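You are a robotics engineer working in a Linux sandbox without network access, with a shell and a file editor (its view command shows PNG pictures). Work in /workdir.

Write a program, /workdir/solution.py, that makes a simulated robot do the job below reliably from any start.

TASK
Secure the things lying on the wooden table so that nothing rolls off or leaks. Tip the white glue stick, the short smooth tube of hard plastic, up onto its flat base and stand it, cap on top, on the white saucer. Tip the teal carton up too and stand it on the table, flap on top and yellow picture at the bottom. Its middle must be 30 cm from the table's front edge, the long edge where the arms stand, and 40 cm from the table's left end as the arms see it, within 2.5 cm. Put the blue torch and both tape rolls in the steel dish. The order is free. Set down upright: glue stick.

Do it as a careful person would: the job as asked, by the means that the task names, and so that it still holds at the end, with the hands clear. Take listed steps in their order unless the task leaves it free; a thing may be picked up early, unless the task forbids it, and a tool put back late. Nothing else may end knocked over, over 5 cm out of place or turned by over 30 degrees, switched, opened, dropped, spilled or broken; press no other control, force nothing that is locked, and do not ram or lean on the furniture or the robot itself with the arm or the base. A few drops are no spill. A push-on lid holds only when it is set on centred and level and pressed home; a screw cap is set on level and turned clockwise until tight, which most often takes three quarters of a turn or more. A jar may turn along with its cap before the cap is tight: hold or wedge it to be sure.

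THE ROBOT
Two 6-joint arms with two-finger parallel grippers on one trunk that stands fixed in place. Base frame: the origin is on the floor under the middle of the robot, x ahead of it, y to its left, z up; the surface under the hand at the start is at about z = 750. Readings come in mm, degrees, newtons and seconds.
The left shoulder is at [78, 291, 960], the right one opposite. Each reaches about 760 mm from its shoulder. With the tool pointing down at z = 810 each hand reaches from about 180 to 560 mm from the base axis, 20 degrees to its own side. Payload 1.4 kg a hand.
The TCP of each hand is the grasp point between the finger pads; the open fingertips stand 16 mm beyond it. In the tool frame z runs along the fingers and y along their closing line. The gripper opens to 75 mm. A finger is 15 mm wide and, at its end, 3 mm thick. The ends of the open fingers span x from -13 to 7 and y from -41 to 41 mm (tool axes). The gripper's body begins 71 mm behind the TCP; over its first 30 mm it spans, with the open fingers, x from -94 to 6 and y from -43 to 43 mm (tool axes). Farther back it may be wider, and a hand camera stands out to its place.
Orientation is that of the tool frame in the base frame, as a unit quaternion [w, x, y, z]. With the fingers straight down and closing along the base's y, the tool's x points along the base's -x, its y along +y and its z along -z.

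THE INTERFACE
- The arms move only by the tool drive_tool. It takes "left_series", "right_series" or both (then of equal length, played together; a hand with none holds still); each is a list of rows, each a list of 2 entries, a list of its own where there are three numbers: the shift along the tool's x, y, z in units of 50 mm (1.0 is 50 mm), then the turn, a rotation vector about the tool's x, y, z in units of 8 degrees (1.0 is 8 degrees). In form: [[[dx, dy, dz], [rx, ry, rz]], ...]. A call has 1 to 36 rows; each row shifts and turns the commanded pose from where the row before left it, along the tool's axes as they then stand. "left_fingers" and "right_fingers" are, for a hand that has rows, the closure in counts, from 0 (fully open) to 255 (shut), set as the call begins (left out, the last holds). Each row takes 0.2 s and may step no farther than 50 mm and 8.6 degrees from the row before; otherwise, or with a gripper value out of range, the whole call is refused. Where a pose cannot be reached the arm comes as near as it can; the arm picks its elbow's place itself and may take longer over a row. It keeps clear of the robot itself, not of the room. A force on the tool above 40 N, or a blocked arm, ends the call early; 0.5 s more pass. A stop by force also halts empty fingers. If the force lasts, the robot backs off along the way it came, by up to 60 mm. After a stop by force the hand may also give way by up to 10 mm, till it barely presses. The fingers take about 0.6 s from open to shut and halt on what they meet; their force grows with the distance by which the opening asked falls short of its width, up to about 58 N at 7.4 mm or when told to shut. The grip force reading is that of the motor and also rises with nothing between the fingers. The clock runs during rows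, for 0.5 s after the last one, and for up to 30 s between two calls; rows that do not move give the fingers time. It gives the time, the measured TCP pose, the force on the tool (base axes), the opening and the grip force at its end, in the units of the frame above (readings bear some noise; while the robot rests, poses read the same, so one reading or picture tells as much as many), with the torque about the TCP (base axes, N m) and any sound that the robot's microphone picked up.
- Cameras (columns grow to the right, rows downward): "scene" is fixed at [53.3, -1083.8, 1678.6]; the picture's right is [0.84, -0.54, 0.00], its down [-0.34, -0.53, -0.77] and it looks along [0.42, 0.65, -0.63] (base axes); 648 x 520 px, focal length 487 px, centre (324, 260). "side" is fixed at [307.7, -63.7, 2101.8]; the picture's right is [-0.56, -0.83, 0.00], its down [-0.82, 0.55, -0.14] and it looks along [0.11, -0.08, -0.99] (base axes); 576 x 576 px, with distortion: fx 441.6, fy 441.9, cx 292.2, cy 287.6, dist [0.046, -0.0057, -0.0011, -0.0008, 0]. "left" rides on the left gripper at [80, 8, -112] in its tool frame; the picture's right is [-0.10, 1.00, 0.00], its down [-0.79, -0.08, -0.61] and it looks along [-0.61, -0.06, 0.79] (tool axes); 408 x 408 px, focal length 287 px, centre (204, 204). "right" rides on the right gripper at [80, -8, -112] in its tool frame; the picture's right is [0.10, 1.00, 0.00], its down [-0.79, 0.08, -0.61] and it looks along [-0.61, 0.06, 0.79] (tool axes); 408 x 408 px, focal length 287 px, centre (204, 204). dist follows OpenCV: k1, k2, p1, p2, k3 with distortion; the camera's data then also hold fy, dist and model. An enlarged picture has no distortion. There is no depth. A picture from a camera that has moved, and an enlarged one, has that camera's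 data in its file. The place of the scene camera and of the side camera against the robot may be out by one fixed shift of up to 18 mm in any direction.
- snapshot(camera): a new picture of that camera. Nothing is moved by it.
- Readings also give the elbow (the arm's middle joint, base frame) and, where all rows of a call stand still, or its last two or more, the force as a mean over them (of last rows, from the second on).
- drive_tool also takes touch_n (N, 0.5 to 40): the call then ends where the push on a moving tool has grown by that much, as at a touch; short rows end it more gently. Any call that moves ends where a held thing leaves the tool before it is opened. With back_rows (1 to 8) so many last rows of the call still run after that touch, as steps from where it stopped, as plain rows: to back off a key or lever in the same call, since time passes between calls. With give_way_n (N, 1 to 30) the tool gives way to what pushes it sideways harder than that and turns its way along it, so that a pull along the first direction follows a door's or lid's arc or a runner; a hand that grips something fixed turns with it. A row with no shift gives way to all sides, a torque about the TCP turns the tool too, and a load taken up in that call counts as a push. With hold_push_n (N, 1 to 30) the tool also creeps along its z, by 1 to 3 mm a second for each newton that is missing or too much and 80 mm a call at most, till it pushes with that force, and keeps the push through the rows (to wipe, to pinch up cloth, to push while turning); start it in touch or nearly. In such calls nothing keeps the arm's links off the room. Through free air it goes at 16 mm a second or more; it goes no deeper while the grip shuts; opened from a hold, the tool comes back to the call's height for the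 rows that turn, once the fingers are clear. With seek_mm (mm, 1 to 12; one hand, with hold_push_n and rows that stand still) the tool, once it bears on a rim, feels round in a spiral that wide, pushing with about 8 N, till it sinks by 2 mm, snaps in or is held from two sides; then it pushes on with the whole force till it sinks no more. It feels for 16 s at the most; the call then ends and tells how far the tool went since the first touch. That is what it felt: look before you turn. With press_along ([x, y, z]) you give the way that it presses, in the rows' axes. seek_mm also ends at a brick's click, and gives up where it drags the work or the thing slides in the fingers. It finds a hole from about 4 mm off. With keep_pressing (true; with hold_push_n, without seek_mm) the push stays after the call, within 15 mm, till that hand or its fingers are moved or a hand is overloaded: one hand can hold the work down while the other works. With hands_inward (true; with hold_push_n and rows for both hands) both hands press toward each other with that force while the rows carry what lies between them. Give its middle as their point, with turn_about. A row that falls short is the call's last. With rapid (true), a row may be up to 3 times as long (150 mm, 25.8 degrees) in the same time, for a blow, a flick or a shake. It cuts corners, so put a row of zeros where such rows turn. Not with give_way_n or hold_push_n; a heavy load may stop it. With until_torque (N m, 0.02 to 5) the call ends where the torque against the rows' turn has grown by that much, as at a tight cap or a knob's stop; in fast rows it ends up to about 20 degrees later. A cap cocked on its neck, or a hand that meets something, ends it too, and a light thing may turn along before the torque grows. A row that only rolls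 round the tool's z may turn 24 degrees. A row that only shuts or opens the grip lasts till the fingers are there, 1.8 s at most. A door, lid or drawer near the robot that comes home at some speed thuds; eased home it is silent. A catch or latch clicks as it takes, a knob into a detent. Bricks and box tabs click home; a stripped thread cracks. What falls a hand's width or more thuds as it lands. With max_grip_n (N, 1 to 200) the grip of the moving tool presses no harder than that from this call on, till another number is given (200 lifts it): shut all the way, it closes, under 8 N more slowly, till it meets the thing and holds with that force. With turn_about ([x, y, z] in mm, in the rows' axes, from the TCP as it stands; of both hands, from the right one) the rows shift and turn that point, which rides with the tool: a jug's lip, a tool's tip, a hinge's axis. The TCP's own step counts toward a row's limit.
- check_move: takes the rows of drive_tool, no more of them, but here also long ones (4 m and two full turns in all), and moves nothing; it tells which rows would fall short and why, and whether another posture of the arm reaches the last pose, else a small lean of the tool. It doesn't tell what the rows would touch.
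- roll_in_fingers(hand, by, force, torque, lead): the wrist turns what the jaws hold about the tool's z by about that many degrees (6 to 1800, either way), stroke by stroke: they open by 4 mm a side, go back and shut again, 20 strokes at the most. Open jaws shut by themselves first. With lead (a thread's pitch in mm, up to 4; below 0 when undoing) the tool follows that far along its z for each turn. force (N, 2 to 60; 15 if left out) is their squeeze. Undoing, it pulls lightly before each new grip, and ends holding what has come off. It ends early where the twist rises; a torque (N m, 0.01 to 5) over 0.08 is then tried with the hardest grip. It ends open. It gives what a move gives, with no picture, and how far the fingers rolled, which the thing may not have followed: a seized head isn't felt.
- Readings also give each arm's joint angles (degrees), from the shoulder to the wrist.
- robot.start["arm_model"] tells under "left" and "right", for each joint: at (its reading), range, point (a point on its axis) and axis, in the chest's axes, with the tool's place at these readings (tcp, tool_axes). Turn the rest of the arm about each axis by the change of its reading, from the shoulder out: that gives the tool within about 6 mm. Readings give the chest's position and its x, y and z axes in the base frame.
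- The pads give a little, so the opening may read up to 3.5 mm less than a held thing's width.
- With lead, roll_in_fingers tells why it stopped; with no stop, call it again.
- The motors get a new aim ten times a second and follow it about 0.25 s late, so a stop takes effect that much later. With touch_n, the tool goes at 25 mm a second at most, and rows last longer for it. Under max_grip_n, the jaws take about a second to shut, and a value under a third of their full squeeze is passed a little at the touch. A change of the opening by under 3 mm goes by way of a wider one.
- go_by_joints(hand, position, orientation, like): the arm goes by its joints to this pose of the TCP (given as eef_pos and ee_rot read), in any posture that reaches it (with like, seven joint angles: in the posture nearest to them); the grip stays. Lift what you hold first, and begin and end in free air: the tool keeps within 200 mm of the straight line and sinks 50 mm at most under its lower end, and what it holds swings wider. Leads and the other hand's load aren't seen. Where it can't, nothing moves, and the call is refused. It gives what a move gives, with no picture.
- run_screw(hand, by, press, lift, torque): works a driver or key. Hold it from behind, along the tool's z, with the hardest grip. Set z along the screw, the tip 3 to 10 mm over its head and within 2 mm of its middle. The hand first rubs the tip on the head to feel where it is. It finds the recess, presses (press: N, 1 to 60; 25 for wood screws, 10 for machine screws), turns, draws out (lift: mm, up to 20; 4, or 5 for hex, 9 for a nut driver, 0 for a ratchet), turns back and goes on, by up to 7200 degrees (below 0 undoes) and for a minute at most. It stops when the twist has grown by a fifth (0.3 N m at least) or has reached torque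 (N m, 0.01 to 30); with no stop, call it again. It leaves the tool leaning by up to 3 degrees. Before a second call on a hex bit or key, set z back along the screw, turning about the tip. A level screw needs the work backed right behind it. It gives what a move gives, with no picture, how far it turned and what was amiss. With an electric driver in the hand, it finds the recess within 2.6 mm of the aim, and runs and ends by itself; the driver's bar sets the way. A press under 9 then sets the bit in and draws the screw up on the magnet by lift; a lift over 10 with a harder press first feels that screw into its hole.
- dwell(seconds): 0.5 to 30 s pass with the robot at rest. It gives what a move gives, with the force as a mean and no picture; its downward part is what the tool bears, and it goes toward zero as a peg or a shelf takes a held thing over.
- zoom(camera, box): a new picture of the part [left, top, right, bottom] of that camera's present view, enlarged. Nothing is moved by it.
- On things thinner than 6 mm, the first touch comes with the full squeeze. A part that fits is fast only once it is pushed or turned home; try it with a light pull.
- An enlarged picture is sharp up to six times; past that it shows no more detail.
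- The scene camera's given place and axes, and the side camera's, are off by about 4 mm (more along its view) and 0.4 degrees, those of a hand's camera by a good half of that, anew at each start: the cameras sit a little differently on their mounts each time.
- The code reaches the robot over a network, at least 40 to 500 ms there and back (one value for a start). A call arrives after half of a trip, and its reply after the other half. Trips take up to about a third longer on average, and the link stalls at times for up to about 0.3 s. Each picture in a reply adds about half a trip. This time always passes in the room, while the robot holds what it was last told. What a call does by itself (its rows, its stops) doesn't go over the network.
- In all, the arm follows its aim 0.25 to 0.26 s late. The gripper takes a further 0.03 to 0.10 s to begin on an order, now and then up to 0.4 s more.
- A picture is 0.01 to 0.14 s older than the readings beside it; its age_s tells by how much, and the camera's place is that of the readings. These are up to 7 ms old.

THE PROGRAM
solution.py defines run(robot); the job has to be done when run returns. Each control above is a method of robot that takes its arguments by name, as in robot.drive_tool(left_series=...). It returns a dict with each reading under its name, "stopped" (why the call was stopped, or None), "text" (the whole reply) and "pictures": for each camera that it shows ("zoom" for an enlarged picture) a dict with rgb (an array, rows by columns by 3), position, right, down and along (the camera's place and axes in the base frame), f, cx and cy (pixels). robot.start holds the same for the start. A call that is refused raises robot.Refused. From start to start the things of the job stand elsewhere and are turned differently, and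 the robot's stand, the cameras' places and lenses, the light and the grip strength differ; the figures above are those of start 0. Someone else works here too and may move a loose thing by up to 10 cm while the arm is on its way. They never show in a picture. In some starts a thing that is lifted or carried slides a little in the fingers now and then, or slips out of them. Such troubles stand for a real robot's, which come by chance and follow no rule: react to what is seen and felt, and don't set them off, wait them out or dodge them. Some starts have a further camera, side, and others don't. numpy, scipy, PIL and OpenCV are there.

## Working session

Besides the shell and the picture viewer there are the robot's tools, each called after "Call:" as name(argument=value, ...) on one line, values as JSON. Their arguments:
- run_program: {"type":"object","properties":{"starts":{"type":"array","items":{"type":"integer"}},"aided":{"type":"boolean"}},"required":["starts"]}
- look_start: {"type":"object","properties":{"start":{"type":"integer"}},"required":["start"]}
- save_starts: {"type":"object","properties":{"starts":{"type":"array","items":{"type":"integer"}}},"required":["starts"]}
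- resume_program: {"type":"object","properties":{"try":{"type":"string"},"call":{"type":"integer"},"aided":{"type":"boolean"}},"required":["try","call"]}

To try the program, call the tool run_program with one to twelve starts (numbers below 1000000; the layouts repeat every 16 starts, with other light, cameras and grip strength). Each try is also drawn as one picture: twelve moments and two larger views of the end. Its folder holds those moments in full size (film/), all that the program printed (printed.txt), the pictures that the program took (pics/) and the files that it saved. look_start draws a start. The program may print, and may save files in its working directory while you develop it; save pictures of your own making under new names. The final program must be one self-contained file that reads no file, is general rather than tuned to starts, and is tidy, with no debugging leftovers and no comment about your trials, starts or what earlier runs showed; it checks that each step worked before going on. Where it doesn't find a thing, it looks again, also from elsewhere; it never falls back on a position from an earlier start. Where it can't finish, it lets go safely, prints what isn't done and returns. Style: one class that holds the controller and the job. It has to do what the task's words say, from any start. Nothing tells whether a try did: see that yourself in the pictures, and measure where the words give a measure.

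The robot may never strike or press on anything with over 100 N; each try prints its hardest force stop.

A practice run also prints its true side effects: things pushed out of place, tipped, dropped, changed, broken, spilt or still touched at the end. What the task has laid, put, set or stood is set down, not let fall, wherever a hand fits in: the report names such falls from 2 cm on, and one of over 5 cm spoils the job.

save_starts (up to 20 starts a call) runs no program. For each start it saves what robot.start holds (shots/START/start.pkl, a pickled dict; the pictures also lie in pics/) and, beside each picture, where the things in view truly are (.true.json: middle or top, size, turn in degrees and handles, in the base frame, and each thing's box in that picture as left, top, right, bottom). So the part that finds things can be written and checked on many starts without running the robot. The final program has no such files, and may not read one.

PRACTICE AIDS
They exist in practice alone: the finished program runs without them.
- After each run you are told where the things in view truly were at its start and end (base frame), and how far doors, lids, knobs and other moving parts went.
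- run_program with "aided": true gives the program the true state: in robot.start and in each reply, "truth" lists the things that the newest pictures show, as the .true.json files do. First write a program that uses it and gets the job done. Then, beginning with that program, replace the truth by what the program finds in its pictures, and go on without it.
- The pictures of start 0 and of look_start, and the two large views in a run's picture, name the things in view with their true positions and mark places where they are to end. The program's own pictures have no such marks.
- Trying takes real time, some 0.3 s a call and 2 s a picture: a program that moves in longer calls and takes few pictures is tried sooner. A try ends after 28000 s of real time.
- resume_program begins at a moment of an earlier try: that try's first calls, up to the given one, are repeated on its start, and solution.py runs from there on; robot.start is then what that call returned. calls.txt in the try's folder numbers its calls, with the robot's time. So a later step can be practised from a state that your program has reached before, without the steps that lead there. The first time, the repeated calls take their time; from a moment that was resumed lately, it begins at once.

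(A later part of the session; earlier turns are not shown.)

```bash
cd /workdir/dev; cat src/30_pictures.py src/40_calib.py
```

```text
    # ---------------------------------------------------------------- pictures

    def picture(self, camera, box=None):
        """An enlarged picture of a camera, with the camera's corrected pose."""
        height, width = self.robot.start["pictures"][camera]["rgb"].shape[:2]
        box = np.clip([0, 0, width, height] if box is None else box, 0, [width, height] * 2)
        data = self.robot.zoom(camera=camera, box=[int(edge) for edge in box])["pictures"]["zoom"]
        shot = self.view(camera, data)
        shot.rgb = data["rgb"].astype(np.float32)
        return shot

    def view(self, camera, data=None):
        """A camera's lens and present pose, without a picture."""
        data = self.robot.start["pictures"][camera] if data is None else data
        shot = SimpleNamespace(camera=camera, size=np.array(data["rgb"].shape[1::-1]), f=data["f"],
                               middle=np.array([data["cx"], data["cy"]]) - 0.5)
        if camera in SIDES:
            shot.joints = self.joints(camera)
        else:
            shot.stated = self.camera_pose(data["position"], data["right"], data["along"])
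        self.place_camera(shot)
        return shot

    def place_camera(self, shot):
        if shot.camera in SIDES:
            shot.pose = self.tool_at(shot.camera, shot.joints) @ self.mount(shot.camera)
        else:
            shot.pose = self.nudge(shot.stated, self.camera_error * (shot.camera == "scene"))

    @staticmethod
    def project(shot, points):
        local = (points - shot.pose[:3, 3]) @ shot.pose[:3, :3]
        return shot.middle + shot.f * local[..., :2] / np.maximum(local[..., 2:], 1e-3)

    @staticmethod
    def hit(camera, rays, height=TABLE):
        """Where rays, given in a camera's axes, meet a level plane."""
        rays = rays @ np.swapaxes(camera[..., :3, :3], -1, -2)
        origin = camera[..., None, :3, 3]
        return origin + rays * (height - origin[..., 2:]) / rays[..., 2:]

    @staticmethod
    def sample(image, at):
        """The image's values at (column, row) places; zero outside it."""
        flat = np.asarray(at, np.float32).reshape(-1, at.shape[-2], 2)
        return cv2.remap(image, flat, None, cv2.INTER_LINEAR).reshape(at.shape[:-1] + image.shape[2:])

    @staticmethod
    def from_above(shot, image, corner, shape, pitch=1.0, height=TABLE):
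        """An image of the shot redrawn on a level plane, with rows along x and columns along y."""
        lens = np.array([[shot.f, 0, shot.middle[0]], [0, shot.f, shot.middle[1]], [0, 0, 1]])
        warp = lens @ shot.pose[:3, :3].T @ np.c_[pitch * Y, pitch * X, np.r_[corner, height] - shot.pose[:3, 3]]
        out = cv2.warpPerspective(image, warp, shape[::-1], flags=cv2.INTER_LINEAR | cv2.WARP_INVERSE_MAP)
        out[warp[2, 0] * np.arange(shape[1]) + warp[2, 1] * np.arange(shape[0])[:, None] + warp[2, 2] <= 0] = 0
        return out

    @staticmethod
    def blur(image, mask, sigma):
        """A blur that takes in the masked pixels only."""
        return cv2.GaussianBlur(image * mask, (0, 0), sigma) / (cv2.GaussianBlur(mask, (0, 0), sigma) + 1e-6)

    @staticmethod
    def is_wood(rgb):
        red, green, blue = cv2.split(cv2.GaussianBlur(rgb, (0, 0), 1))
        return (blue < 0.76 * green) & (red > 0.82 * green) & (red < 1.45 * green) & (green > 10)

    def survey(self, camera="scene"):
        """Enlarged pictures of the working part of the table, joined into one of even brightness."""
        whole = self.view(camera)
        grid = np.stack(np.meshgrid(np.linspace(170, 730, 15), np.linspace(-480, 450, 24), [TABLE]), -1).reshape(-1, 3)
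        spots = self.project(whole, grid)
        low, high = np.clip([spots.min(0), spots.max(0)], 0, whole.size).astype(int)
        scale = np.clip(1.25 * np.linalg.norm(whole.pose[:3, 3] - [450, 0, TABLE]) / whole.f, 2, 4)
        tile = (whole.size / scale).astype(int)
        counts = np.maximum(np.ceil((high - low - 8) / (tile - 8)), 1).astype(int)
        joined = SimpleNamespace(**vars(whole))
        joined.f, joined.middle = whole.f * scale, (whole.middle - low) * scale
        joined.size = ((high - low) * scale).astype(int)
        total, weight = np.zeros((*joined.size[::-1], 3), np.float32), np.zeros(joined.size[::-1], np.float32)
        for top in np.linspace(low[1], max(high[1] - tile[1], 0), counts[1]):
            for left in np.linspace(low[0], max(high[0] - tile[0], 0), counts[0]):
                if not np.all((spots > [left, top]) & (spots < tile + [left, top]), axis=1).any():
                    continue
                shot = self.picture(camera, [left, top, left + tile[0], top + tile[1]])
                ratio = joined.f / shot.f
                warp = np.c_[ratio * np.eye(2), joined.middle - ratio * shot.middle]
                fade = np.minimum.outer(*[np.minimum(np.arange(n), np.arange(n)[::-1]) for n in shot.size[::-1]])
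                fade = cv2.warpAffine(np.clip(fade - 1, 0, 20).astype(np.float32), warp, tuple(joined.size))
                rgb = cv2.warpAffine(shot.rgb, warp, tuple(joined.size), flags=cv2.INTER_CUBIC)
                shared = (fade > 0) & (weight > 0)
                if shared.sum() > 200:
                    rgb *= (total[shared] / weight[shared, None]).sum() / rgb[shared].sum()
                total += rgb * fade[..., None]
                weight += fade
        joined.rgb = np.maximum(total, 0) / np.maximum(weight, 1e-6)[..., None]
        return joined

    # ---------------------------------------------------------------- calibration on the wood's grain

    def grain_of(self, shot, corner, shape, pitch, sigma):
        """The wood's grain seen from above, band-passed and of even contrast, and where there is wood."""
        rgb = self.from_above(shot, shot.rgb, corner, shape, pitch)
        rim = 2 * int(4.5 / pitch) + 1
        mask = cv2.erode(self.is_wood(rgb).astype(np.float32), np.ones((rim, rim)))
        light = np.log(rgb[..., 0] + rgb[..., 1] + 1e-3)
        band = (self.blur(light, mask, sigma / pitch) - self.blur(light, mask, 3 * sigma / pitch)) * mask
        return band / np.sqrt(self.blur(band * band, mask, 8 / pitch) + 1e-5), cv2.erode(mask, np.ones((3, 3)))

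    def map_grain(self):
        """Keep the grain, coarse and fine, with its slopes, as the map that the hand cameras are placed on."""
        self.grain = []
        for sigma in (2.0, 1.2):
            band, mask = self.grain_of(self.overview, MAP[:2], MAP[2:], 1.0, sigma)
            self.grain.append(cv2.merge([band, *np.gradient(band), mask]))

    def on_map(self, image, points):
        return self.sample(image, points[..., 1::-1] - MAP[1::-1])

    def grain_points(self, shot, pitch, sigma):
        """Shuffled points of the grain in a hand's picture: rays, values, slopes along y, and lines' headings."""
        origin = shot.pose[:3, 3]
        reach = np.clip(1.5 * (origin[2] - TABLE), 280, 420)
        size = int(2 * reach / pitch)
        band, mask = self.grain_of(shot, origin[:2] - reach, (size, size), pitch, sigma)
        cells = np.argwhere(mask > 0)
        cells = np.random.default_rng(0).permutation(cells[np.hypot(*(cells * pitch - reach).T) < reach])[:20000]
        points = np.c_[origin[:2] - reach + cells * pitch, np.full(len(cells), TABLE)]
        slope_x, slope_y = np.gradient(band, pitch)
        heading = (cv2.GaussianBlur(part * mask, (0, 0), 8 / pitch)[tuple(cells.T)]
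                   for part in (slope_x ** 2 - slope_y ** 2, 2 * slope_x * slope_y, slope_x ** 2 + slope_y ** 2))
        cosine, sine, energy = heading
        return ((points - origin) @ shot.pose[:3, :3], band[tuple(cells.T)], slope_y[tuple(cells.T)],
                (cosine + 1j * sine) / (energy + 1e-9))

    def settle_on_grain(self, camera, rays, values, layer, rounds, damping=0.01):
        """Refine a camera's pose until its grain lies on the map's; returns the pose and their correlation."""
        for _ in range(rounds):
            points = self.hit(camera, rays)
            arms = points - camera[:3, 3]
            found = self.on_map(layer, points)
            slope = np.c_[found[:, 1:3], -(found[:, 1:3] * arms[:, :2]).sum(1) / arms[:, 2]]
            rates = np.c_[slope, np.radians(np.cross(arms, slope))]
            seen = found[:, 3] > 0.99
            misfit = values - found[:, 0]
            weighted = rates * (0.1 * seen / (1 + misfit ** 2))[:, None]
            camera = self.nudge(camera, 1.5 * np.linalg.solve(weighted.T @ rates + damping * np.eye(6),
                                                              weighted.T @ misfit))
        ours, theirs = values[seen], found[seen, 0]
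        return camera, (ours @ theirs) / np.sqrt((ours @ ours) * (theirs @ theirs) + 1e-9) * (seen.mean() > 0.3)

    def search_grain(self, shot):
        """Bring a hand camera that may be several degrees off near its true pose."""
        rays, _, _, heading = (part[:1500] for part in self.grain_points(shot, 1.5, 1.3))
        if len(rays) < 1500:
            return
        rays = rays @ shot.pose[:3, :3].T
        lever = np.linalg.inv(self.mount(shot.camera))

        def turned(camera, turn):
            return self.nudge(camera @ lever, np.r_[0, 0, 0, turn]) @ np.linalg.inv(lever)

        def crooked(lean):
            line = np.array([lean[0], 1, lean[1]]) - rays * lean[1] / rays[:, 2:]
            return np.r_[abs(heading) ** 3 * (np.arctan2(-line[:, 0], line[:, 1]) - np.angle(heading) / 2), lean * 0.05]

        # The grain runs along the table, which gives two angles; the third, the height and x are searched.
        lean = least_squares(crooked, [0, 0], loss="cauchy", f_scale=0.02).x
        shot.pose = turned(shot.pose, np.degrees([-lean[1], 0, lean[0]]))
        rays, values, _, _ = self.grain_points(shot, 2.0, 2.0)
        band = np.ascontiguousarray(self.grain[0][..., 0])
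        trials = []
        for pitch in range(-9, 10):
            for rise in range(-20, 21, 4):
                cameras = self.pose(np.arange(-30, 31, 2)[:, None] * X + rise * Z) @ turned(shot.pose, pitch * Y)
                fits = self.on_map(band, self.hit(cameras, rays[:800])) @ values[:800]
                trials.append((fits.max(), cameras[fits.argmax()]))
        trials.sort(key=lambda trial: -trial[0])
        shot.pose = max((self.settle_on_grain(camera, rays[:2000], values[:2000], self.grain[0], 8, 0.3)
                         for _, camera in trials[:12]), key=lambda result: result[1])[0]

    def locate_camera(self, shot):
        """Find a hand camera's true pose from the grain and note what it tells; returns whether that succeeded."""
        rays, values, _, _ = self.grain_points(shot, 2.0, 2.0)
        if len(rays) < 1500:
            return False
        shot.pose = self.settle_on_grain(shot.pose, rays[:3000], values[:3000], self.grain[0], 8, 0.3)[0]
        rays, values, slopes, _ = self.grain_points(shot, 1.2, 1.2)
        if len(rays) < 5000:
            return False
        camera = self.settle_on_grain(shot.pose, rays[:5000], values[:5000], self.grain[1], 6)[0]
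        # Only scratches and specks tell the place along the grain.
        shifts = np.arange(-35, 36)
        cameras = self.pose(shifts[:, None] * Y) @ camera
        fits = self.on_map(np.ascontiguousarray(self.grain[1][..., 2]), self.hit(cameras, rays)) @ slopes
        best = fits.argmax()
        shot.pose, match = self.settle_on_grain(cameras[best], rays, values, self.grain[1], 10)
        shot.rays = rays[:40]
        points = self.hit(shot.pose, shot.rays)
        shot.seen = (points - self.overview.pose[:3, 3]) @ self.overview.pose[:3, :3]
        # How shifts of those points, each across the grain and all together along it, tell the tool's error.
        mount = self.mount(shot.camera)
        nudged = self.nudge(shot.pose @ np.linalg.inv(mount), np.diag([0.8] * 3 + [0.15] * 3)) @ mount
        shot.gain = np.linalg.pinv(self.shifts_on_grain(self.hit(nudged, shot.rays) - points))
        return match > 0.55 and fits[best] > 1.6 * fits[abs(shifts - shifts[best]) > 6].max()

    @staticmethod
    def shifts_on_grain(shifts):
        return np.concatenate([shifts[..., 0], shifts[..., 1].mean(-1, keepdims=True)], -1)

    def learn_from(self, shot, search=False):
        """Place a hand's picture on the map and, if that works, add it to the calibration of its arm."""
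        self.place_camera(shot)
        if search:
            self.search_grain(shot)
        if not self.locate_camera(shot):
            return False
        self.sights.append(shot)
        self.fit_errors([shot.camera])
        return True

    def find_fingertips(self, side, shots):
        """The rays to the open fingers' tips, which are the part of all these pictures that is never wood."""
        stack = np.array([shot.rgb for shot in shots])
        yellow = np.sort((stack @ [1, 1, -2]).astype(np.float32), 0)[-2]
        shot = SimpleNamespace(**{**vars(shots[0]), "pose": self.mount(side, USUAL_ERRORS)})
        for tip in FINGERTIPS:
            left, top = self.project(shot, tip).astype(int) - 16
            part = cv2.resize(yellow[top:top + 40, left:left + 32], None, fx=4, fy=4, interpolation=cv2.INTER_CUBIC)
            labels = cv2.connectedComponents(np.uint8(part < (np.median(part[:16]) + np.percentile(part, 4)) / 2))[1]
            rows, columns = np.nonzero(labels == np.bincount(labels.ravel(), minlength=2)[1:].argmax() + 1)
            end = columns[rows < rows.min(initial=999) + 8]
            if len(end) and rows.min() > 8 and np.ptp(end) < 36:
                spot = np.array([left + (end.mean() + 0.5) / 4, top + rows.min() / 4]) - 0.5
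                self.fingertips[side].append((tip, (spot - shot.middle) / shot.f))

    def fit_errors(self, sides, camera_too=False):
        """Fit the joints' zeros, the shoulders' places and the cameras' mounts, and if asked the overview's camera."""
        stacks = [[np.array([getattr(shot, name) for shot in self.sights if shot.camera == side])
                   for name in ("joints", "rays", "seen", "gain")] for side in sides]

        def misfit(values):
            parts = [values[-6:] / ([10.0] * 3 + [0.4] * 3)]
            above = self.nudge(self.overview.stated, values[-6:]) if camera_too else self.overview.pose
            for side, errors, (joints, rays, seen, gain) in zip(sides, np.split(values[:-6], len(sides)), stacks):
                mount = self.mount(side, errors)
                shifts = self.hit(self.tool_at(side, joints, errors) @ mount, rays) - self.hit(above, seen)
                parts.append((errors - USUAL_ERRORS) / ERRORS_SPREAD)
                parts.append((self.shifts_on_grain(shifts)[:, None] @ gain).ravel())
                for tip, ray in self.fingertips[side]:
                    local = (tip - mount[:3, 3]) @ mount[:3, :3]
                    parts.append((local[:2] / local[2] - ray) / 0.002)
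            return np.concatenate(parts)

        start = np.concatenate([self.errors[side] for side in sides] + [self.camera_error])
        values = least_squares(misfit, start, loss="soft_l1", f_scale=2, x_scale="jac", ftol=1e-4).x
        self.errors.update(zip(sides, np.split(values[:-6], len(sides))))
        if camera_too:
            self.camera_error = values[-6:]
            self.place_camera(self.overview)

    def looking_down(self, at, lean=0.0, heading=0.0):
        """The tool at a place, leaning forward from straight down and then turned about the vertical."""
        return self.pose(at, heading * Z) @ self.pose(turn=(180 - lean) * Y)

    def calibrate(self):
        """Look at the table from several postures of each arm and learn the arms' and the overview's errors."""
        self.map_grain()
        for side, sign in SIDES.items():
            self.follow(side, READY)
            shots, placed = [], 0
            for x, y, z, lean, heading in LOOKOUTS:
                target = self.looking_down([x, sign * y, z], lean, sign * heading)
                self.follow(side, self.inverse(side, target)[0])
                shots.append(self.picture(side))
                placed += placed > 1 and self.learn_from(shots[-1]) or self.learn_from(shots[-1], search=True)
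            self.follow(side, [READY, PARKED])
            if placed < 3:
                raise self.Trouble(f"the {side} hand's camera can't be placed over the table")
            self.find_fingertips(side, shots)
        self.fit_errors(list(SIDES), camera_too=True)
        self.map_grain()
        for shot in self.sights:
            self.place_camera(shot)
        self.sights = list(filter(self.locate_camera, self.sights))
        self.fit_errors(list(SIDES), camera_too=True)
```

```bash
cd /workdir/dev; cat src/50_things.py
```

```text
    # ---------------------------------------------------------------- finding things

    @staticmethod
    def ring(power, count=32):
        """Points round a section of half widths 1."""
        angles = np.linspace(0, 2 * np.pi, count, endpoint=False)
        points = np.c_[np.cos(angles), np.sin(angles)]
        return points / (abs(points) ** power).sum(1, keepdims=True) ** (1 / power)

    def model(self, name):
        """A thing that is not yet found, with the corners of its shape and points and normals on its skin."""
        thing = self.Thing(name, **SHAPES[name])
        rings, section = np.array(thing.rings, float), self.ring(thing.power)
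        thing.length, thing.half = np.ptp(rings[:, 0]), rings[:, 1:].max(0)
        thing.corners = np.vstack([np.c_[section * ring[1:], np.full(32, ring[0])] for ring in rings])
        section = section[::2]
        outward = np.sign(section) * abs(section) ** (thing.power - 1)
        outward = np.c_[outward / np.linalg.norm(outward, axis=1, keepdims=True), np.zeros(16)]
        skin = [(section * [np.interp(z, rings[:, 0], half) for half in rings.T[1:]], z, outward)
                for z in np.linspace(rings[0, 0], rings[-1, 0], int(thing.length / 11) + 3)]
        skin += [(section * ring[1:] * share, ring[0] + share * way / 5, np.tile(way * Z, (16, 1)))
                 for ring, way in ((rings[0], -1), (rings[-1], 1)) for share in (0.4, 0.86)]
        thing.skin = np.vstack([np.c_[across, np.full(16, z)] for across, z, _ in skin])
        thing.normals = np.vstack([normals for _, _, normals in skin])
        thing.rests = [self.pose(height * Z, tilt * Y) @ self.pose(turn=spin * Z) for spin, tilt, height in thing.rests]
        return thing

    def silhouette(self, shot, points):
        mask = np.zeros(shot.rgb.shape[:2], np.uint8)
        spots = np.clip(self.project(shot, points[(points - shot.pose[:3, 3]) @ shot.pose[:3, 2] > 10]), -5000, 5000)
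        return cv2.fillConvexPoly(mask, cv2.convexHull(np.int32(spots)), 1) if len(spots) else mask

    def colours(self, shot):
        """Masks of the picture's colours, judged against the wood so that the light doesn't matter."""
        if not hasattr(shot, "masks"):
            wood = shot.rgb[self.is_wood(shot.rgb)]
            if len(wood) > 3000 or shot.camera not in self.wood:
                self.wood[shot.camera] = np.median(wood, 0) if len(wood) else np.array([67, 64, 36])
            rgb = (cv2.GaussianBlur(shot.rgb, (0, 0), 0.7) + 0.5) / self.wood[shot.camera]
            light = rgb[..., 1]
            reddish, bluish = np.log(rgb[..., 0] / light), np.log(rgb[..., 2] / light)
            warmth = reddish + 0.22 * bluish
            seen = cv2.erode(np.uint8(shot.rgb.any(-1)), np.ones((3, 3))) > 0
            for part in getattr(shot, "hidden", ()):
                seen[cv2.dilate(self.silhouette(shot, part), np.ones((11, 11))) > 0] = False
            pink, blue = (warmth > 0.19) & (bluish > 0.05), (warmth < -0.16) & (bluish > 0.55 - 0.3 * reddish)
            teal = (warmth < -0.11) & (bluish > 0.14) & ~blue
            grey = (bluish > 0.35) & ~(pink | blue | teal)
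            masks = dict(pink=pink, blue=blue, teal=teal, grey=grey, pale=grey & (light > 0.55),
                         dark=(bluish > 0.26) & (light < 0.75) & ~(pink | blue), cool=(reddish < -0.1) & ~grey,
                         unwood=grey | pink | blue | teal, unteal=~teal, seen=seen)
            shot.masks = {name: np.float32(mask & seen) for name, mask in masks.items()}
            shot.light = np.float32(np.log(light))
        return shot.masks

    def canvas(self, shot, thing, pose=None):
        """Layers of a picture: the thing's colours, the brightness, where it can show, and its telling colour."""
        masks = self.colours(shot)
        telling, seen = masks[thing.colours[0]], masks["seen"].copy()
        fill = np.max([masks[name] for name in thing.colours], 0)
        if pose is not None:
            for other in self.things:
                if other is thing or other.pose is None or other.hollow:
                    continue
                near, far = (np.linalg.norm((place - shot.pose)[:2, 3]) for place in (other.pose, pose))
                if other.held or near < far - 15:
                    seen[self.silhouette(shot, self.carry(other.pose, other.corners)) > 0] = 0
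            if not thing.hollow and self.inside(self.dish, pose[:3, 3], 8):
                # The steel mirrors all but the telling colour, and the dish's wall hides the rest.
                fill = telling = cv2.morphologyEx(telling, cv2.MORPH_CLOSE, np.ones((9, 9)))
                seen *= self.silhouette(shot, self.carry(self.dish.pose, self.dish.corners * [0.92, 0.9, 1]))
        return cv2.merge([fill, shot.light, seen, telling])

    def outline(self, shot, thing, pose, count):
        """Points on the thing's outline as the camera sees it, and the outward direction at each."""
        corners = self.carry(pose, thing.corners)
        spots = self.project(shot, corners)
        order = cv2.convexHull(np.float32(spots), returnPoints=False)[:, 0]
        order = np.r_[order, order[0]]
        run = np.r_[0, np.cumsum(np.linalg.norm(np.diff(spots[order], axis=0), axis=1))]
        marks = (np.arange(count) + 0.5) / count * run[-1]
        index = np.searchsorted(run, marks) - 1
        first, edge = corners[order[index]], np.diff(corners[order], axis=0)[index]
        points = first + edge * ((marks - run[index]) / np.diff(run)[index])[:, None]
        outward = np.cross(edge, points - shot.pose[:3, 3])
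        outward *= np.sign((outward * (points - corners.mean(0))).sum(1, keepdims=True))
        return points, outward / np.linalg.norm(outward, axis=1, keepdims=True)

    def matches(self, shot, canvas, thing, pose, shifts, gap, count=48):
        """How well outline and colour bands match the picture, from 0 to 1, for the pose under each shift."""
        def under(image, points):
            return self.sample(image, self.project(shot, shifts[:, None] + points))

        points, outward = self.outline(shot, thing, pose, count)
        depth = gap * np.resize([1, 0.4], count)[:, None] * outward
        inner, outer = under(canvas, points - depth), under(canvas, points + depth)
        filled = np.maximum(inner[..., 0], (points - pose[:3, 3]) @ pose[:3, 2] < thing.yellow)
        edge = np.max([1 - outer[..., 0], inner[..., 3] - outer[..., 3],
                       0.5 * np.minimum(1, abs(inner[..., 1] - outer[..., 1]) / 0.3)], 0)
        match = (filled * edge * outer[..., 2]).sum(1) / np.maximum(outer[..., 2].sum(1), 0.45 * count)
        toward = (shot.pose[:3, 3] - pose[:3, 3]) @ pose[:3, :3]
        for low, high, colour, share in thing.bands:
            band = (thing.skin[:, 2] > low) & (thing.skin[:, 2] < high)
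            facing = thing.normals[band] @ toward / np.linalg.norm(toward)
            if facing.max() < 0.04:
                continue
            points = self.carry(pose, thing.skin[band][facing >= 0.7 * facing.max()])
            seen = under(canvas, points)[..., 2]
            found = (under(shot.masks[colour], points) * seen).sum(1)
            match *= 0.4 + 0.6 * np.minimum(1, (found + 1) / (share * seen.sum(1) + 1))
        return match

    def refine(self, shot, thing, pose):
        """The best match near a resting pose."""
        canvas = self.canvas(shot, thing, pose)
        grid = np.array(list(product(range(-3, 4), range(-3, 4), [0])))
        reach = np.linalg.norm(thing.corners @ pose[:2, :3].T, axis=1).max()
        turns = [0] if thing.power == 2 and abs(pose[2, 2]) > 0.95 else range(-3, 4)
        for step in (3, 1.5, 0.7):
            trials = np.outer(turns, Z) * np.degrees(step / reach)
            found = np.array([self.matches(shot, canvas, thing, self.nudge(pose, np.r_[0, 0, 0, turn]),
                                           grid * step, 1 + 1.2 * step, 96) for turn in trials])
            weights = np.exp((found - found.max()) / 0.012)
            pose = self.nudge(pose, np.r_[weights.sum(0) @ grid * step, weights.sum(1) @ trials] / weights.sum())
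        return pose, self.matches(shot, canvas, thing, pose, np.zeros((1, 3)), 3.5, 96)[0]

    def seam(self, shot, pose):
        """How clearly the seam of the glue stick's cap shows on the side of z; below zero if on the other."""
        toward = (shot.pose[:3, 3] - pose[:3, 3]) @ pose[:3, :3]
        around = np.arctan2(toward[1], toward[0]) + np.radians(np.arange(-40, 41, 10))
        along = np.arange(-24, 24.1, 0.25)
        points = 10 * np.c_[np.cos(around), np.sin(around), 0 * around][:, None] + along[:, None] * Z
        light = self.sample(np.log(shot.rgb.sum(-1) + 1), self.project(shot, self.carry(pose, points)))
        # The seam runs all round, unlike the print.
        dip = np.percentile(np.minimum(np.roll(light, 8, 1), np.roll(light, -8, 1)) - light, 25, axis=0)
        ahead, behind = (dip[abs(along - seam) < 4.5].max(initial=0) for seam in (14.8, -14.8))
        return ahead - behind

    def share_seen(self, shot, thing, pose):
        """How much of the thing's outline would show in the picture."""
        outline = self.outline(shot, thing, pose, 48)[0]
        return self.sample(self.canvas(shot, thing, pose), self.project(shot, outline))[:, 2].mean()

    def drift(self, thing, pose):
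        """How far the thing's farthest corner would have to go to this pose."""
        return np.linalg.norm(self.carry(pose, thing.corners) - self.carry(thing.pose, thing.corners), axis=1).max()

    def inside(self, vessel, points, margin=0.0):
        """Which points are over the dish or saucer, at least a margin in from its rim."""
        if vessel.pose is None:
            return np.zeros(points.shape[:-1], bool)
        local = (points - vessel.pose[:3, 3]) @ vessel.pose[:3, :2]
        return (abs(local / (vessel.half - margin)) ** vessel.power).sum(-1) < 1

    def on_saucer(self, thing, pose):
        return thing is self.stick and pose is not None and self.inside(self.saucer, pose[:3, 3])

    def floor(self, points):
        """The height of what a thing would rest on there."""
        return TABLE + sum(vessel.hollow[-1][2] * self.inside(vessel, points, 8) for vessel in (self.dish, self.saucer))

    def on_table(self, points):
        """How far points are in from the table's front edge and left end, whichever is less."""
        return (((points - self.corner[:3, 3]) @ self.corner[:3, :2]) * [1, -1]).min(-1)

    @staticmethod
    def map_places(pitch):
        """A grid of points on the mapped part of the table."""
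        rows, columns = np.indices((int(MAP[2] / pitch), int(MAP[3] / pitch)))
        return np.stack([MAP[0] + pitch * rows, MAP[1] + pitch * columns, np.full(rows.shape, TABLE)], -1)

    def search(self, shot, thing, allowed):
        """The best match of a thing that rests anywhere in the picture where it is allowed: pose and match."""
        canvas, size = self.canvas(shot, thing), max(thing.length, 2 * thing.half.max())
        pitch = np.clip(thing.half.min() / 2.5, 4, 9)
        places = self.map_places(pitch)
        shape = places.shape[:2]
        places[..., 2] = TABLE if thing.hollow else self.floor(places)
        free = (self.on_table(places) > -10) & allowed(places)
        best = (None, 0.0)
        for rest in thing.rests:
            middle = TABLE + self.carry(rest, thing.corners)[:, 2].mean()
            telling, filled = (self.from_above(shot, np.ascontiguousarray(layer), MAP[:2], shape, pitch, middle)
                               for layer in (shot.masks[thing.colours[0]], canvas[..., 0]))
            wide, narrow = int(size / 2 / pitch) | 1, int(2 * thing.half.min() / pitch) | 1
            seeds = places[free & (cv2.blur(telling, (wide, wide)) > 0.1) & (cv2.blur(filled, (narrow, narrow)) > 0.35)]
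            cells = np.floor(seeds[:, :2] / (0.2 * np.linalg.norm(shot.pose[:3, 3] - seeds[:1]) + 30)) @ [1000, 1]
            upright = abs(rest[2, 2]) > 0.9
            span = 1 if upright and thing.power == 2 else 360 if len(thing.bands) > 1 and not upright else 180
            found, tried = [], []
            for cell in np.unique(cells):
                group = seeds[cells == cell]
                for heading in np.arange(0, span, np.degrees(2.6 * pitch / size)):
                    pose = self.pose(group.mean(0), heading * Z) @ rest
                    fits = self.matches(shot, canvas, thing, pose, group - group.mean(0), 1.4 * pitch, 40)
                    found.append((fits.max(), self.pose(group[fits.argmax()], heading * Z) @ rest))
            for fit, pose in sorted(found, key=lambda item: -item[0]):
                if len(tried) < 4 and fit > 0.15 and all(abs(pose - other)[:3, 3].max() > 15
                                                         or abs(pose - other)[:3, :3].max() > 0.5 for other in tried):
                    tried.append(pose)
                    best = max(best, self.confirm(shot, thing, pose, new=True), key=lambda item: item[1])
        return best

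    def confirm(self, shot, thing, pose, new=False):
        """Refine a resting thing's pose; a new find has to show well, and a new glue stick the seam of its cap."""
        pose, match = self.refine(shot, thing, pose)
        if new:
            match *= min(self.share_seen(shot, thing, pose) / 0.8, 1)
        if thing is not self.stick:
            return pose, match
        seam = self.seam(shot, pose)
        if seam < (0 if new else -0.05):
            pose = pose @ self.pose(turn=180 * X)
        return pose, match * (min(0.4 + abs(seam) / 0.05, 1) if new else 1)

    def contrasts(self, views, pose, shifts, count=48):
        """How much of the glue stick's outline runs along steps in brightness in the views, under each shift."""
        steps = shown = 0
        for shot, canvas in views:
            points, outward = self.outline(shot, self.stick, pose, count)
            onward = np.cross(outward, points - shot.pose[:3, 3])
            onward /= np.linalg.norm(onward, axis=1, keepdims=True)
            inner, outer, behind, ahead = (self.sample(canvas, self.project(shot, shifts[:, None] + points + 2.5 * way))
                                           for way in (-outward, outward, -onward, onward))
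            across, along = abs(inner - outer)[..., 1], abs(behind - ahead)[..., 1]
            seen = inner[..., 2] * outer[..., 2]
            steps = steps + (seen * inner[..., 0] * (across - along) / (across + along + 0.02)).sum(1)
            shown = shown + seen.sum(1)
        return 2 * steps / np.maximum(shown, 1.6 * count)

    def search_saucer(self, shots):
        """The glue stick's best match, standing or lying on the saucer; white on white is told by its edges."""
        stick, middle = self.stick, self.saucer.pose[:3, 3]
        shifts = np.array([(x, y, 0) for x, y in product(range(-57, 58, 3), repeat=2) if np.hypot(x, y) < 58])
        radii, _, rises = np.array(self.saucer.hollow[::-1]).T
        trials = [(self.pose(middle + rises[0] * Z) @ stick.rests[1], shifts[np.linalg.norm(shifts, axis=1) < 26])]
        for heading in range(0, 180, 6):
            poses = self.pose(middle, heading * Z) @ self.pose(turn=np.arange(74, 107, 4)[:, None] * Y)
            axes = self.carry(poses, np.outer(np.linspace(-40, 40, 11), Z)) - middle
            under = np.interp(np.linalg.norm((shifts[:, None, None] + axes)[..., :2], axis=-1), radii, rises, right=0)
            rise = (under - axes[..., 2]).max(-1) + stick.half[0]
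            # In each place it lies at the tilt that brings its middle lowest.
            trials += [(pose, (shifts + rise[:, [k]] * Z)[rise.argmin(1) == k]) for k, pose in enumerate(poses)]
        views = [(shot, self.canvas(shot, stick, trials[0][0])) for shot in shots]
        best = (trials[0][0], 0.0)
        for pose, shifts in (trial for trial in trials if len(trial[1])):
            fits = self.contrasts(views, pose, shifts)
            best = max(best, (self.pose(shifts[fits.argmax()]) @ pose, fits.max()), key=lambda item: item[1])
        pose, match = best
        seam, lying = sum(self.seam(shot, pose) for shot in shots), pose[2, 2] < 0.9
        if seam < (0 if lying else -0.1):
            pose = pose @ self.pose(turn=180 * X)
        # The saucer's own ring looks much like a lying tube, but has no seam.
        return pose, match * (min(0.6 + abs(seam) / 0.1, 1) if lying else 1)

    def find_corner(self, shot):
        """The table top's front left corner, as a pose with x along the left end and y along the front edge."""
        masks = self.colours(shot)
        wood = self.from_above(shot, masks["seen"] - masks["unwood"], MAP[:2], MAP[2:]) > 0.5
        wood = cv2.morphologyEx(np.uint8(wood), cv2.MORPH_OPEN, np.ones((9, 9)))
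        labels, sizes = cv2.connectedComponentsWithStats(wood)[1:3]
        top = labels == 1 + sizes[1:, cv2.CC_STAT_AREA].argmax()
        seen = self.from_above(shot, masks["seen"], MAP[:2], MAP[2:]) > 0.5
        edges = []
        for axis, cells in enumerate((np.c_[top.argmax(0), np.arange(MAP[3])][top.any(0)],
                                      np.c_[np.arange(MAP[2]), MAP[3] - 1 - top[:, ::-1].argmax(1)][top.any(1)])):
            outward = np.array([(-1, 0), (0, 1)][axis])
            cells = cells[seen[tuple(np.clip(cells + 6 * outward, 0, np.array(MAP[2:]) - 1).T)]]
            if len(cells) < 100:
                raise self.Trouble("the table's edges aren't seen")
            points, eye = cells + MAP[:2] - 2 * outward, shot.pose[:3, 3]
            if (eye[:2] - np.median(points, 0)) @ outward > 0:
                # From this side the outline is the lower edge of the board.
                points = points + (points - eye[:2]) * TABLE_THICKNESS / (eye[2] - TABLE)
            edges.append(points)
        front, left = edges
        line = least_squares(lambda line: front[:, 0] - line[0] - line[1] * front[:, 1],
                             [np.median(front[:, 0]), 0], loss="cauchy").x
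        frame = self.pose([line[0], 0, TABLE], -np.degrees(np.arctan(line[1])) * Z)
        self.corner = frame @ self.pose(np.median((left - frame[:2, 3]) @ frame[:2, 1]) * Y)

    def map_clutter(self, shot, lost):
        """How high everything else on the table can be at most, from what it hides of the wood."""
        other = self.colours(shot)["unwood"].copy()
        for thing in self.things:
            if thing.pose is not None and thing not in lost:
                corners = self.carry(thing.pose, thing.corners)
                other[cv2.dilate(self.silhouette(shot, np.r_[corners, corners * [1, 1, 0] + TABLE * Z] if thing.hollow
                                                 else corners), np.ones((15, 15))) > 0] = 0
        places = self.map_places(2)
        shape = places.shape[:2]
        solid = np.uint8((self.on_table(places) > 6) & (self.from_above(shot, other, MAP[:2], shape, 2, TABLE) > 0.5))
        solid = cv2.morphologyEx(solid, cv2.MORPH_OPEN, np.ones((4, 4))) > 0
        self.clutter = np.zeros(shape, np.float32)
        for height in TABLE + np.arange(8, 160, 8):
            self.clutter[solid] = height
            solid &= self.from_above(shot, other, MAP[:2], shape, 2, height) > 0.5
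```

```bash
cd /workdir/dev; cat src/60_plan.py
```

```text
    # ---------------------------------------------------------------- planning

    @staticmethod
    def finger_points(opening, way):
        """Points on one finger, from its tip back to its root."""
        return np.array([(x, way * (opening / 2 + y), z) for z in (16, 8, 0, -12, -26, -42, -58)
                         for x in (np.interp(z, [-58, 0, 16], [-38, -13, -4]), 7)
                         for y in (0, np.interp(z, [-58, 0, 16], [28, 6, 3]))])

    def hand_points(self, opening):
        """Points on the fingers, their slides, the gripper's body and the camera, in the tool frame."""
        slides = product((-90, -64, -16), np.outer([-1, 1], [opening / 2, opening / 2 + 28]).ravel(), [-58])
        body = product((-94, -69, -44, -19, 6), (-43, -22, 0, 22, 43), [-69])
        neck = [(-76, 0, -120), (-44, -32, -120), (-44, 32, -120), (20, 0, -113), (50, 0, -113)]
        camera = product((77, 99), (-19, 19), (-109, -131))
        return np.vstack([*(self.finger_points(opening, way) for way in (-1, 1)), *slides, *body, *neck, *camera])

    def heights(self, without=None):
        """The height of everything on the table, widened by each of the gaps."""
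        top = cv2.resize(self.clutter, MAP[:1:-1], interpolation=cv2.INTER_NEAREST)
        for thing in self.things:
            if thing.pose is None or thing is without:
                continue
            corners = self.carry(thing.pose, thing.corners)
            slabs = [(corners[at:at + 64], corners[at:at + 64, 2].max()) for at in range(0, len(corners) - 32, 32)]
            if thing is self.torch:
                switch = self.carry(thing.pose, SWITCH)
                slabs.append((switch, switch[:, 2].max()))
            if thing.hollow:
                rings = np.vstack([np.linspace(*pair, 9) for pair in zip(thing.hollow, thing.hollow[1:])])
                section = np.c_[self.ring(thing.power), np.zeros(32)]
                slabs = [(self.carry(thing.pose, section * ring), TABLE + ring[2]) for ring in rings]
            layer = np.zeros_like(top)
            for points, height in slabs:
                cv2.fillConvexPoly(layer, cv2.convexHull(np.int32(np.round(points[:, 1::-1] - MAP[1::-1]))), height)
            top = np.maximum(top, layer)
        layers = []
        for step in np.diff(GAPS, prepend=0):
            top = cv2.dilate(top, cv2.getStructuringElement(cv2.MORPH_ELLIPSE, (2 * step + 1,) * 2))
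            layers.append(top)
        return cv2.merge(layers)

    def gaps(self, heights, points):
        """How far points are from the things on the table, as far as the gaps tell it."""
        return np.minimum(np.float32(GAPS), points[..., 2:] - self.on_map(heights, points)).max(-1)

    def room(self, side, joints, points, heights, sink=0.0):
        """The least distance of these points of the hand, and of the wrist, from things, table and the robot's body."""
        def cloud(tool, links):
            wrist = links[:, 2:, None] + 42 * np.array([X, -X, Y, -Y, -Z, -0.71 * (X + Z)])
            return np.float32(np.concatenate([self.carry(tool, points), wrist.reshape(len(joints), -1, 3)], 1))

        def off_body(at):
            shoulder = np.hypot(at[..., 0] - SHOULDER[0], at[..., 1] - SHOULDER[1] * SIDES[side]) - SHOULDER_RADIUS
            return np.minimum(np.maximum(at[..., 0] - STAND_FRONT, at[..., 2] - STAND_TOP),
                              np.maximum(shoulder, at[..., 2] - SHOULDER[2] - SHOULDER_RADIUS))

        world = cloud(self.tool_at(side, joints), self.links(side, joints))
        # The robot also keeps a margin from itself, and goes by its readings for that.
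        body = np.minimum(off_body(world) - 6, off_body(cloud(*self.forward(side, joints))) - 10)
        world[..., 2] -= sink
        # The fingertips may come close to the table, since that is how they reach round a thing.
        table = world[..., 2] - TABLE - 2
        table[:, :len(points)] += 10 * ((points[:, 2] > -30) & (abs(points[:, 0]) < 30))
        return np.min([self.gaps(heights, world), body, table], (0, 2))

    def fitness(self, side, tools, away, opening, heights, ample):
        """How well an arm can work at each pose and leave it along the way given: 1 is good, 0 is barely."""
        shape = tools.shape[:-2]
        stops = [self.joints_for(side, poses.reshape(-1, 4, 4)) for poses in (tools, self.pose(away) @ tools)]
        score = np.minimum((np.minimum(stops[0][1], stops[1][1]) - 2) / 7, 1.2)
        points = self.hand_points(opening)
        for joints, _ in stops:
            left = np.flatnonzero(score > 0)
            for part in np.array_split(left, len(left) // 4000 + 1) if len(left) else ():
                score[part] = np.minimum(score[part], self.room(side, joints[part], points, heights) / ample)
        return score.reshape(shape)

    def way_out(self, thing, poses, tools):
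        """The hand comes to and leaves a low thing from above, and a tall one along the fingers."""
        tall = np.ptp(self.carry(poses, thing.corners[::4])[..., 2], axis=-1) > 65
        return np.where(tall[..., None], -55 * tools[..., :3, 2], LIFT * Z)

    def grasps(self, thing):
        """Ways to grip the thing as it rests, in its own frame, with the width gripped and a liking for each."""
        spin, tilt, grip = np.array(list(product(np.arange(0, 360, thing.repeat), np.arange(-180, 180, 5),
                                                 range(len(thing.grips))))).T
        local = (self.pose(np.take(thing.grips, grip)[:, None] * Z, spin[:, None] * Z)
                 @ self.pose(turn=tilt[:, None] * X) @ self.pose(turn=-90 * Z))
        tools = thing.pose @ local
        lean = np.degrees(np.arccos(np.clip(-tools[:, 2, 2], -1, 1)))
        corners = self.carry(thing.pose, thing.corners)[:, 2]
        lowest = self.carry(tools, self.finger_points(0, 1))[..., 2].min(1)
        underside = np.maximum(corners.min(), tools[:, 2, 3] - thing.half.max())
        tools[:, 2, 3] += np.maximum(underside + thing.lowest - lowest, 0)
        local = np.linalg.inv(thing.pose) @ tools
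        skin = self.carry(np.linalg.inv(local), thing.skin)
        behind = ((skin[..., 0] > -100) & (skin[..., 0] < 14) & (skin[..., 2] < -58)).any(1)
        at_camera = np.linalg.norm(skin - [88, 0, -120], axis=-1).min(1) < 32
        steepest = 80 if np.ptp(corners) > 65 else 26 if thing in self.rolls else 46
        keep = (abs(tools[:, 2, 1]) < 0.06) & (lean < steepest) & ~behind & ~at_camera
        near = abs(thing.skin[:, 2] - thing.grips[0]) < 12
        widths = np.ptp(skin[:, near, 1], axis=1)
        return local[keep], widths[keep], (-0.08 * grip - 0.15 * (lean / 40) ** 2)[keep]

    def carton_goal(self):
        return self.carry(self.corner, np.array([[CARTON_FROM_FRONT, -CARTON_FROM_LEFT, 0]]))[0]

    def resting(self, thing):
        """The thing's pose with its place and heading taken out."""
        return min(thing.rests, key=lambda rest: abs(rest[2, :3] - thing.pose[2, :3]).sum())

    def goals(self, thing, heights):
        """Poses in which the thing may end, and what each is worth."""
        headings = self.pose(turn=np.arange(0, 360, 10)[:, None] * Z)
        if thing is self.carton or thing is self.stick:
            middle = self.carton_goal() if thing is self.carton else self.saucer.pose[:3, 3] + 5 * Z
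            shifts = np.r_[[[0, 0, 0]], np.c_[9 * self.ring(2, 6), np.zeros(6)]]
            poses = (self.pose(middle + shifts + thing.length / 2 * Z)[:, None] @ headings).reshape(-1, 4, 4)
            free = self.gaps(heights, self.carry(poses, thing.skin) + 12 * Z).min(1)
            return poses, np.minimum(free / 8, 1.2) - 0.03 * np.linalg.norm(poses[:, :2, 3] - middle[:2], axis=1)
        # The torch lies along one side of the dish and the rolls along the other, a finger apart.
        if thing is self.torch:
            slots = np.array(list(product((-4, 0, 4), (-14, -12, -9, -5, 0, 5, 9, 12, 14), [0])))
            worth = 1.3 - 0.06 * (14 - abs(slots[:, 1]))
            headings = self.pose(turn=np.array([-6, 0, 6, 174, 180, 186])[:, None] * Z)
        else:
            slots = np.array(list(product((-52, -42, -35, -29, -24, -12, 0, 12, 24, 29, 35, 42, 52),
                                          (-27, -24, -21, -17, -9, 0, 9, 17, 21, 24, 27), [0])))
            worth = 1.3 - 0.025 * abs(abs(slots[:, 0]) - 29) - 0.015 * abs(abs(slots[:, 1]) - 23)
            headings = headings[::2]
        others = [other for other in self.rolls if other is not thing and self.is_done(other)]
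        if others and not self.is_done(self.torch):
            lane = (others[0].pose - self.dish.pose)[:3, 3] @ self.dish.pose[:3, 1]
            worth = worth - 0.5 * ((slots[:, 1] * lane < 0) != (thing is self.torch))
        poses = self.dish.pose @ self.pose(slots + 4 * Z)[:, None] @ headings @ self.resting(thing)
        # A thing that grazes the dish's wall or a neighbour still slides into place.
        skin = self.carry(poses, thing.skin - 3 * thing.normals)
        skin[..., 2] -= 2.5
        rise, near = np.moveaxis(np.maximum(self.on_map(heights, skin)[..., :2] - skin[..., 2:], 0).max(2), -1, 0)
        poses[..., 2, 3] += rise
        worth = worth[:, None] - 0.035 * rise - 0.008 * near
        best = np.argsort(-worth.max(1))[:10]
        return poses[best].reshape(-1, 4, 4), worth[best].ravel()

    def stopovers(self, thing, heights):
        """Free poses on the table where the thing can be laid down to be gripped anew."""
        spots = np.array(list(product(range(70, 400, 30), range(-690, -60, 30), [0])))
        headings = self.pose(turn=np.arange(0, 360, 15)[:, None] * Z)
        rest = thing.rests[0] if thing.pose[2, 2] < -0.9 else self.resting(thing)
        poses = (self.corner @ self.pose(spots)[:, None] @ headings @ rest).reshape(-1, 4, 4)
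        skin = self.carry(poses, thing.skin[::3])
        skin[..., 2] = TABLE
        elsewhere = np.linalg.norm((poses - thing.pose)[:, :3, 3], axis=1) > 40
        return poses[elsewhere & (self.gaps(heights, skin).min(1) >= GAPS[-1]) & (self.on_table(skin).min(1) > 45)]

    def openings(self, width, in_dish=False):
        return min(width + (8 if in_dish else 20), OPENING)

    def vessel_for(self, thing):
        return self.saucer if thing is self.stick else self.dish if thing in (self.torch, *self.rolls) else None

    def plan(self, thing):
        """The thing's next move: to its goal or, where no one grip serves well, to a stopover."""
        if thing.pose is None or (self.vessel_for(thing) or thing).pose is None:
            return None
        heights = self.heights(thing)
        grasps, widths, liking = self.grasps(thing)
        goals, worth = self.goals(thing, heights)
        if not len(grasps):
            return None

        def rate(side, poses, chosen, in_dish=False):
            tools = poses[:, None] @ grasps[chosen]
            return self.fitness(side, tools, self.way_out(thing, poses[:, None], tools),
                                self.openings(widths.max(), in_dish) - 2 * in_dish, heights, 4 if in_dish else 8)

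        def best_of(values, count):
            return np.argsort(-values)[:max(1, min(count, (values > 0).sum()))]

        everything, moves, picks, ends = np.arange(len(grasps)), [], {}, {}
        for side in SIDES:
            picks[side] = rate(side, thing.pose[None], everything)[0]
            for tried, failed in thing.failures:
                change = abs(thing.pose @ grasps - failed)[:, :3] / [0.2, 0.2, 0.2, 20]
                picks[side] -= 0.35 * (tried == side) * (change.max((1, 2)) < 1)
            ends[side] = np.minimum(rate(side, goals, everything, self.vessel_for(thing) is self.dish), 1.2)
            ends[side] = np.minimum(ends[side], worth[:, None]) + 0.1 * np.minimum(ends[side], worth[:, None].max())
            least = np.minimum(picks[side], ends[side])
            values = np.where(least > 0, least + liking + 0.1 * (picks[side] + worth[:, None]), -9)
            goal, grasp = np.unravel_index(values.argmax(), values.shape)
            moves.append((values.max(), side, grasp, goals[goal], True))
        if max(move[0] for move in moves) < 0.75 and thing.stopovers < 4:
            spots = self.stopovers(thing, heights)
            onward = np.full(len(spots), -9.0)
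            for side in SIDES:
                end = ends[side].max(0)
                chosen = best_of(np.where(end > 0, end + liking, 0), 20)
                least = np.minimum(rate(side, spots, chosen), end[chosen])
                onward = np.maximum(onward, np.where(least > 0, least + liking[chosen], -9).max(1))
            spots, onward = spots[onward > -9], onward[onward > -9]
            for side in SIDES if len(spots) else ():
                chosen = best_of(np.where(picks[side] > 0, picks[side] + liking, 0), 20)
                least = np.minimum(rate(side, spots, chosen), picks[side][chosen])
                change = spots - thing.pose
                values = (np.minimum(np.where(least > 0, least + liking[chosen], -9), onward[:, None] + 0.2)
                          + (0.3 * onward - 0.0004 * np.linalg.norm(change[:, :3, 3], axis=1)
                             - 0.02 * np.linalg.norm(change[:, :3, :3], axis=(1, 2)))[:, None] - 0.6)
                spot, grasp = np.unravel_index(values.argmax(), values.shape)
                moves.append((values.max(), side, chosen[grasp], spots[spot], False))
        value, side, grasp, goal, final = max(moves, key=lambda move: move[0])
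        if value < -3:
            return None
        return SimpleNamespace(thing=thing, side=side, grasp=grasps[grasp], width=widths[grasp], heights=heights,
                               origin=thing.pose, goal=goal, final=final, value=value)

    def is_done(self, thing):
        if thing.pose is None:
            return False
        middle, upright = thing.pose[:3, 3], thing.pose[2, 2] > 0.98
        if thing is self.carton:
            return upright and np.linalg.norm((middle - self.carton_goal())[:2]) < 18
        if thing is self.stick:
            return upright and self.inside(self.saucer, middle, 35)
        return self.inside(self.dish, middle, 14)
```

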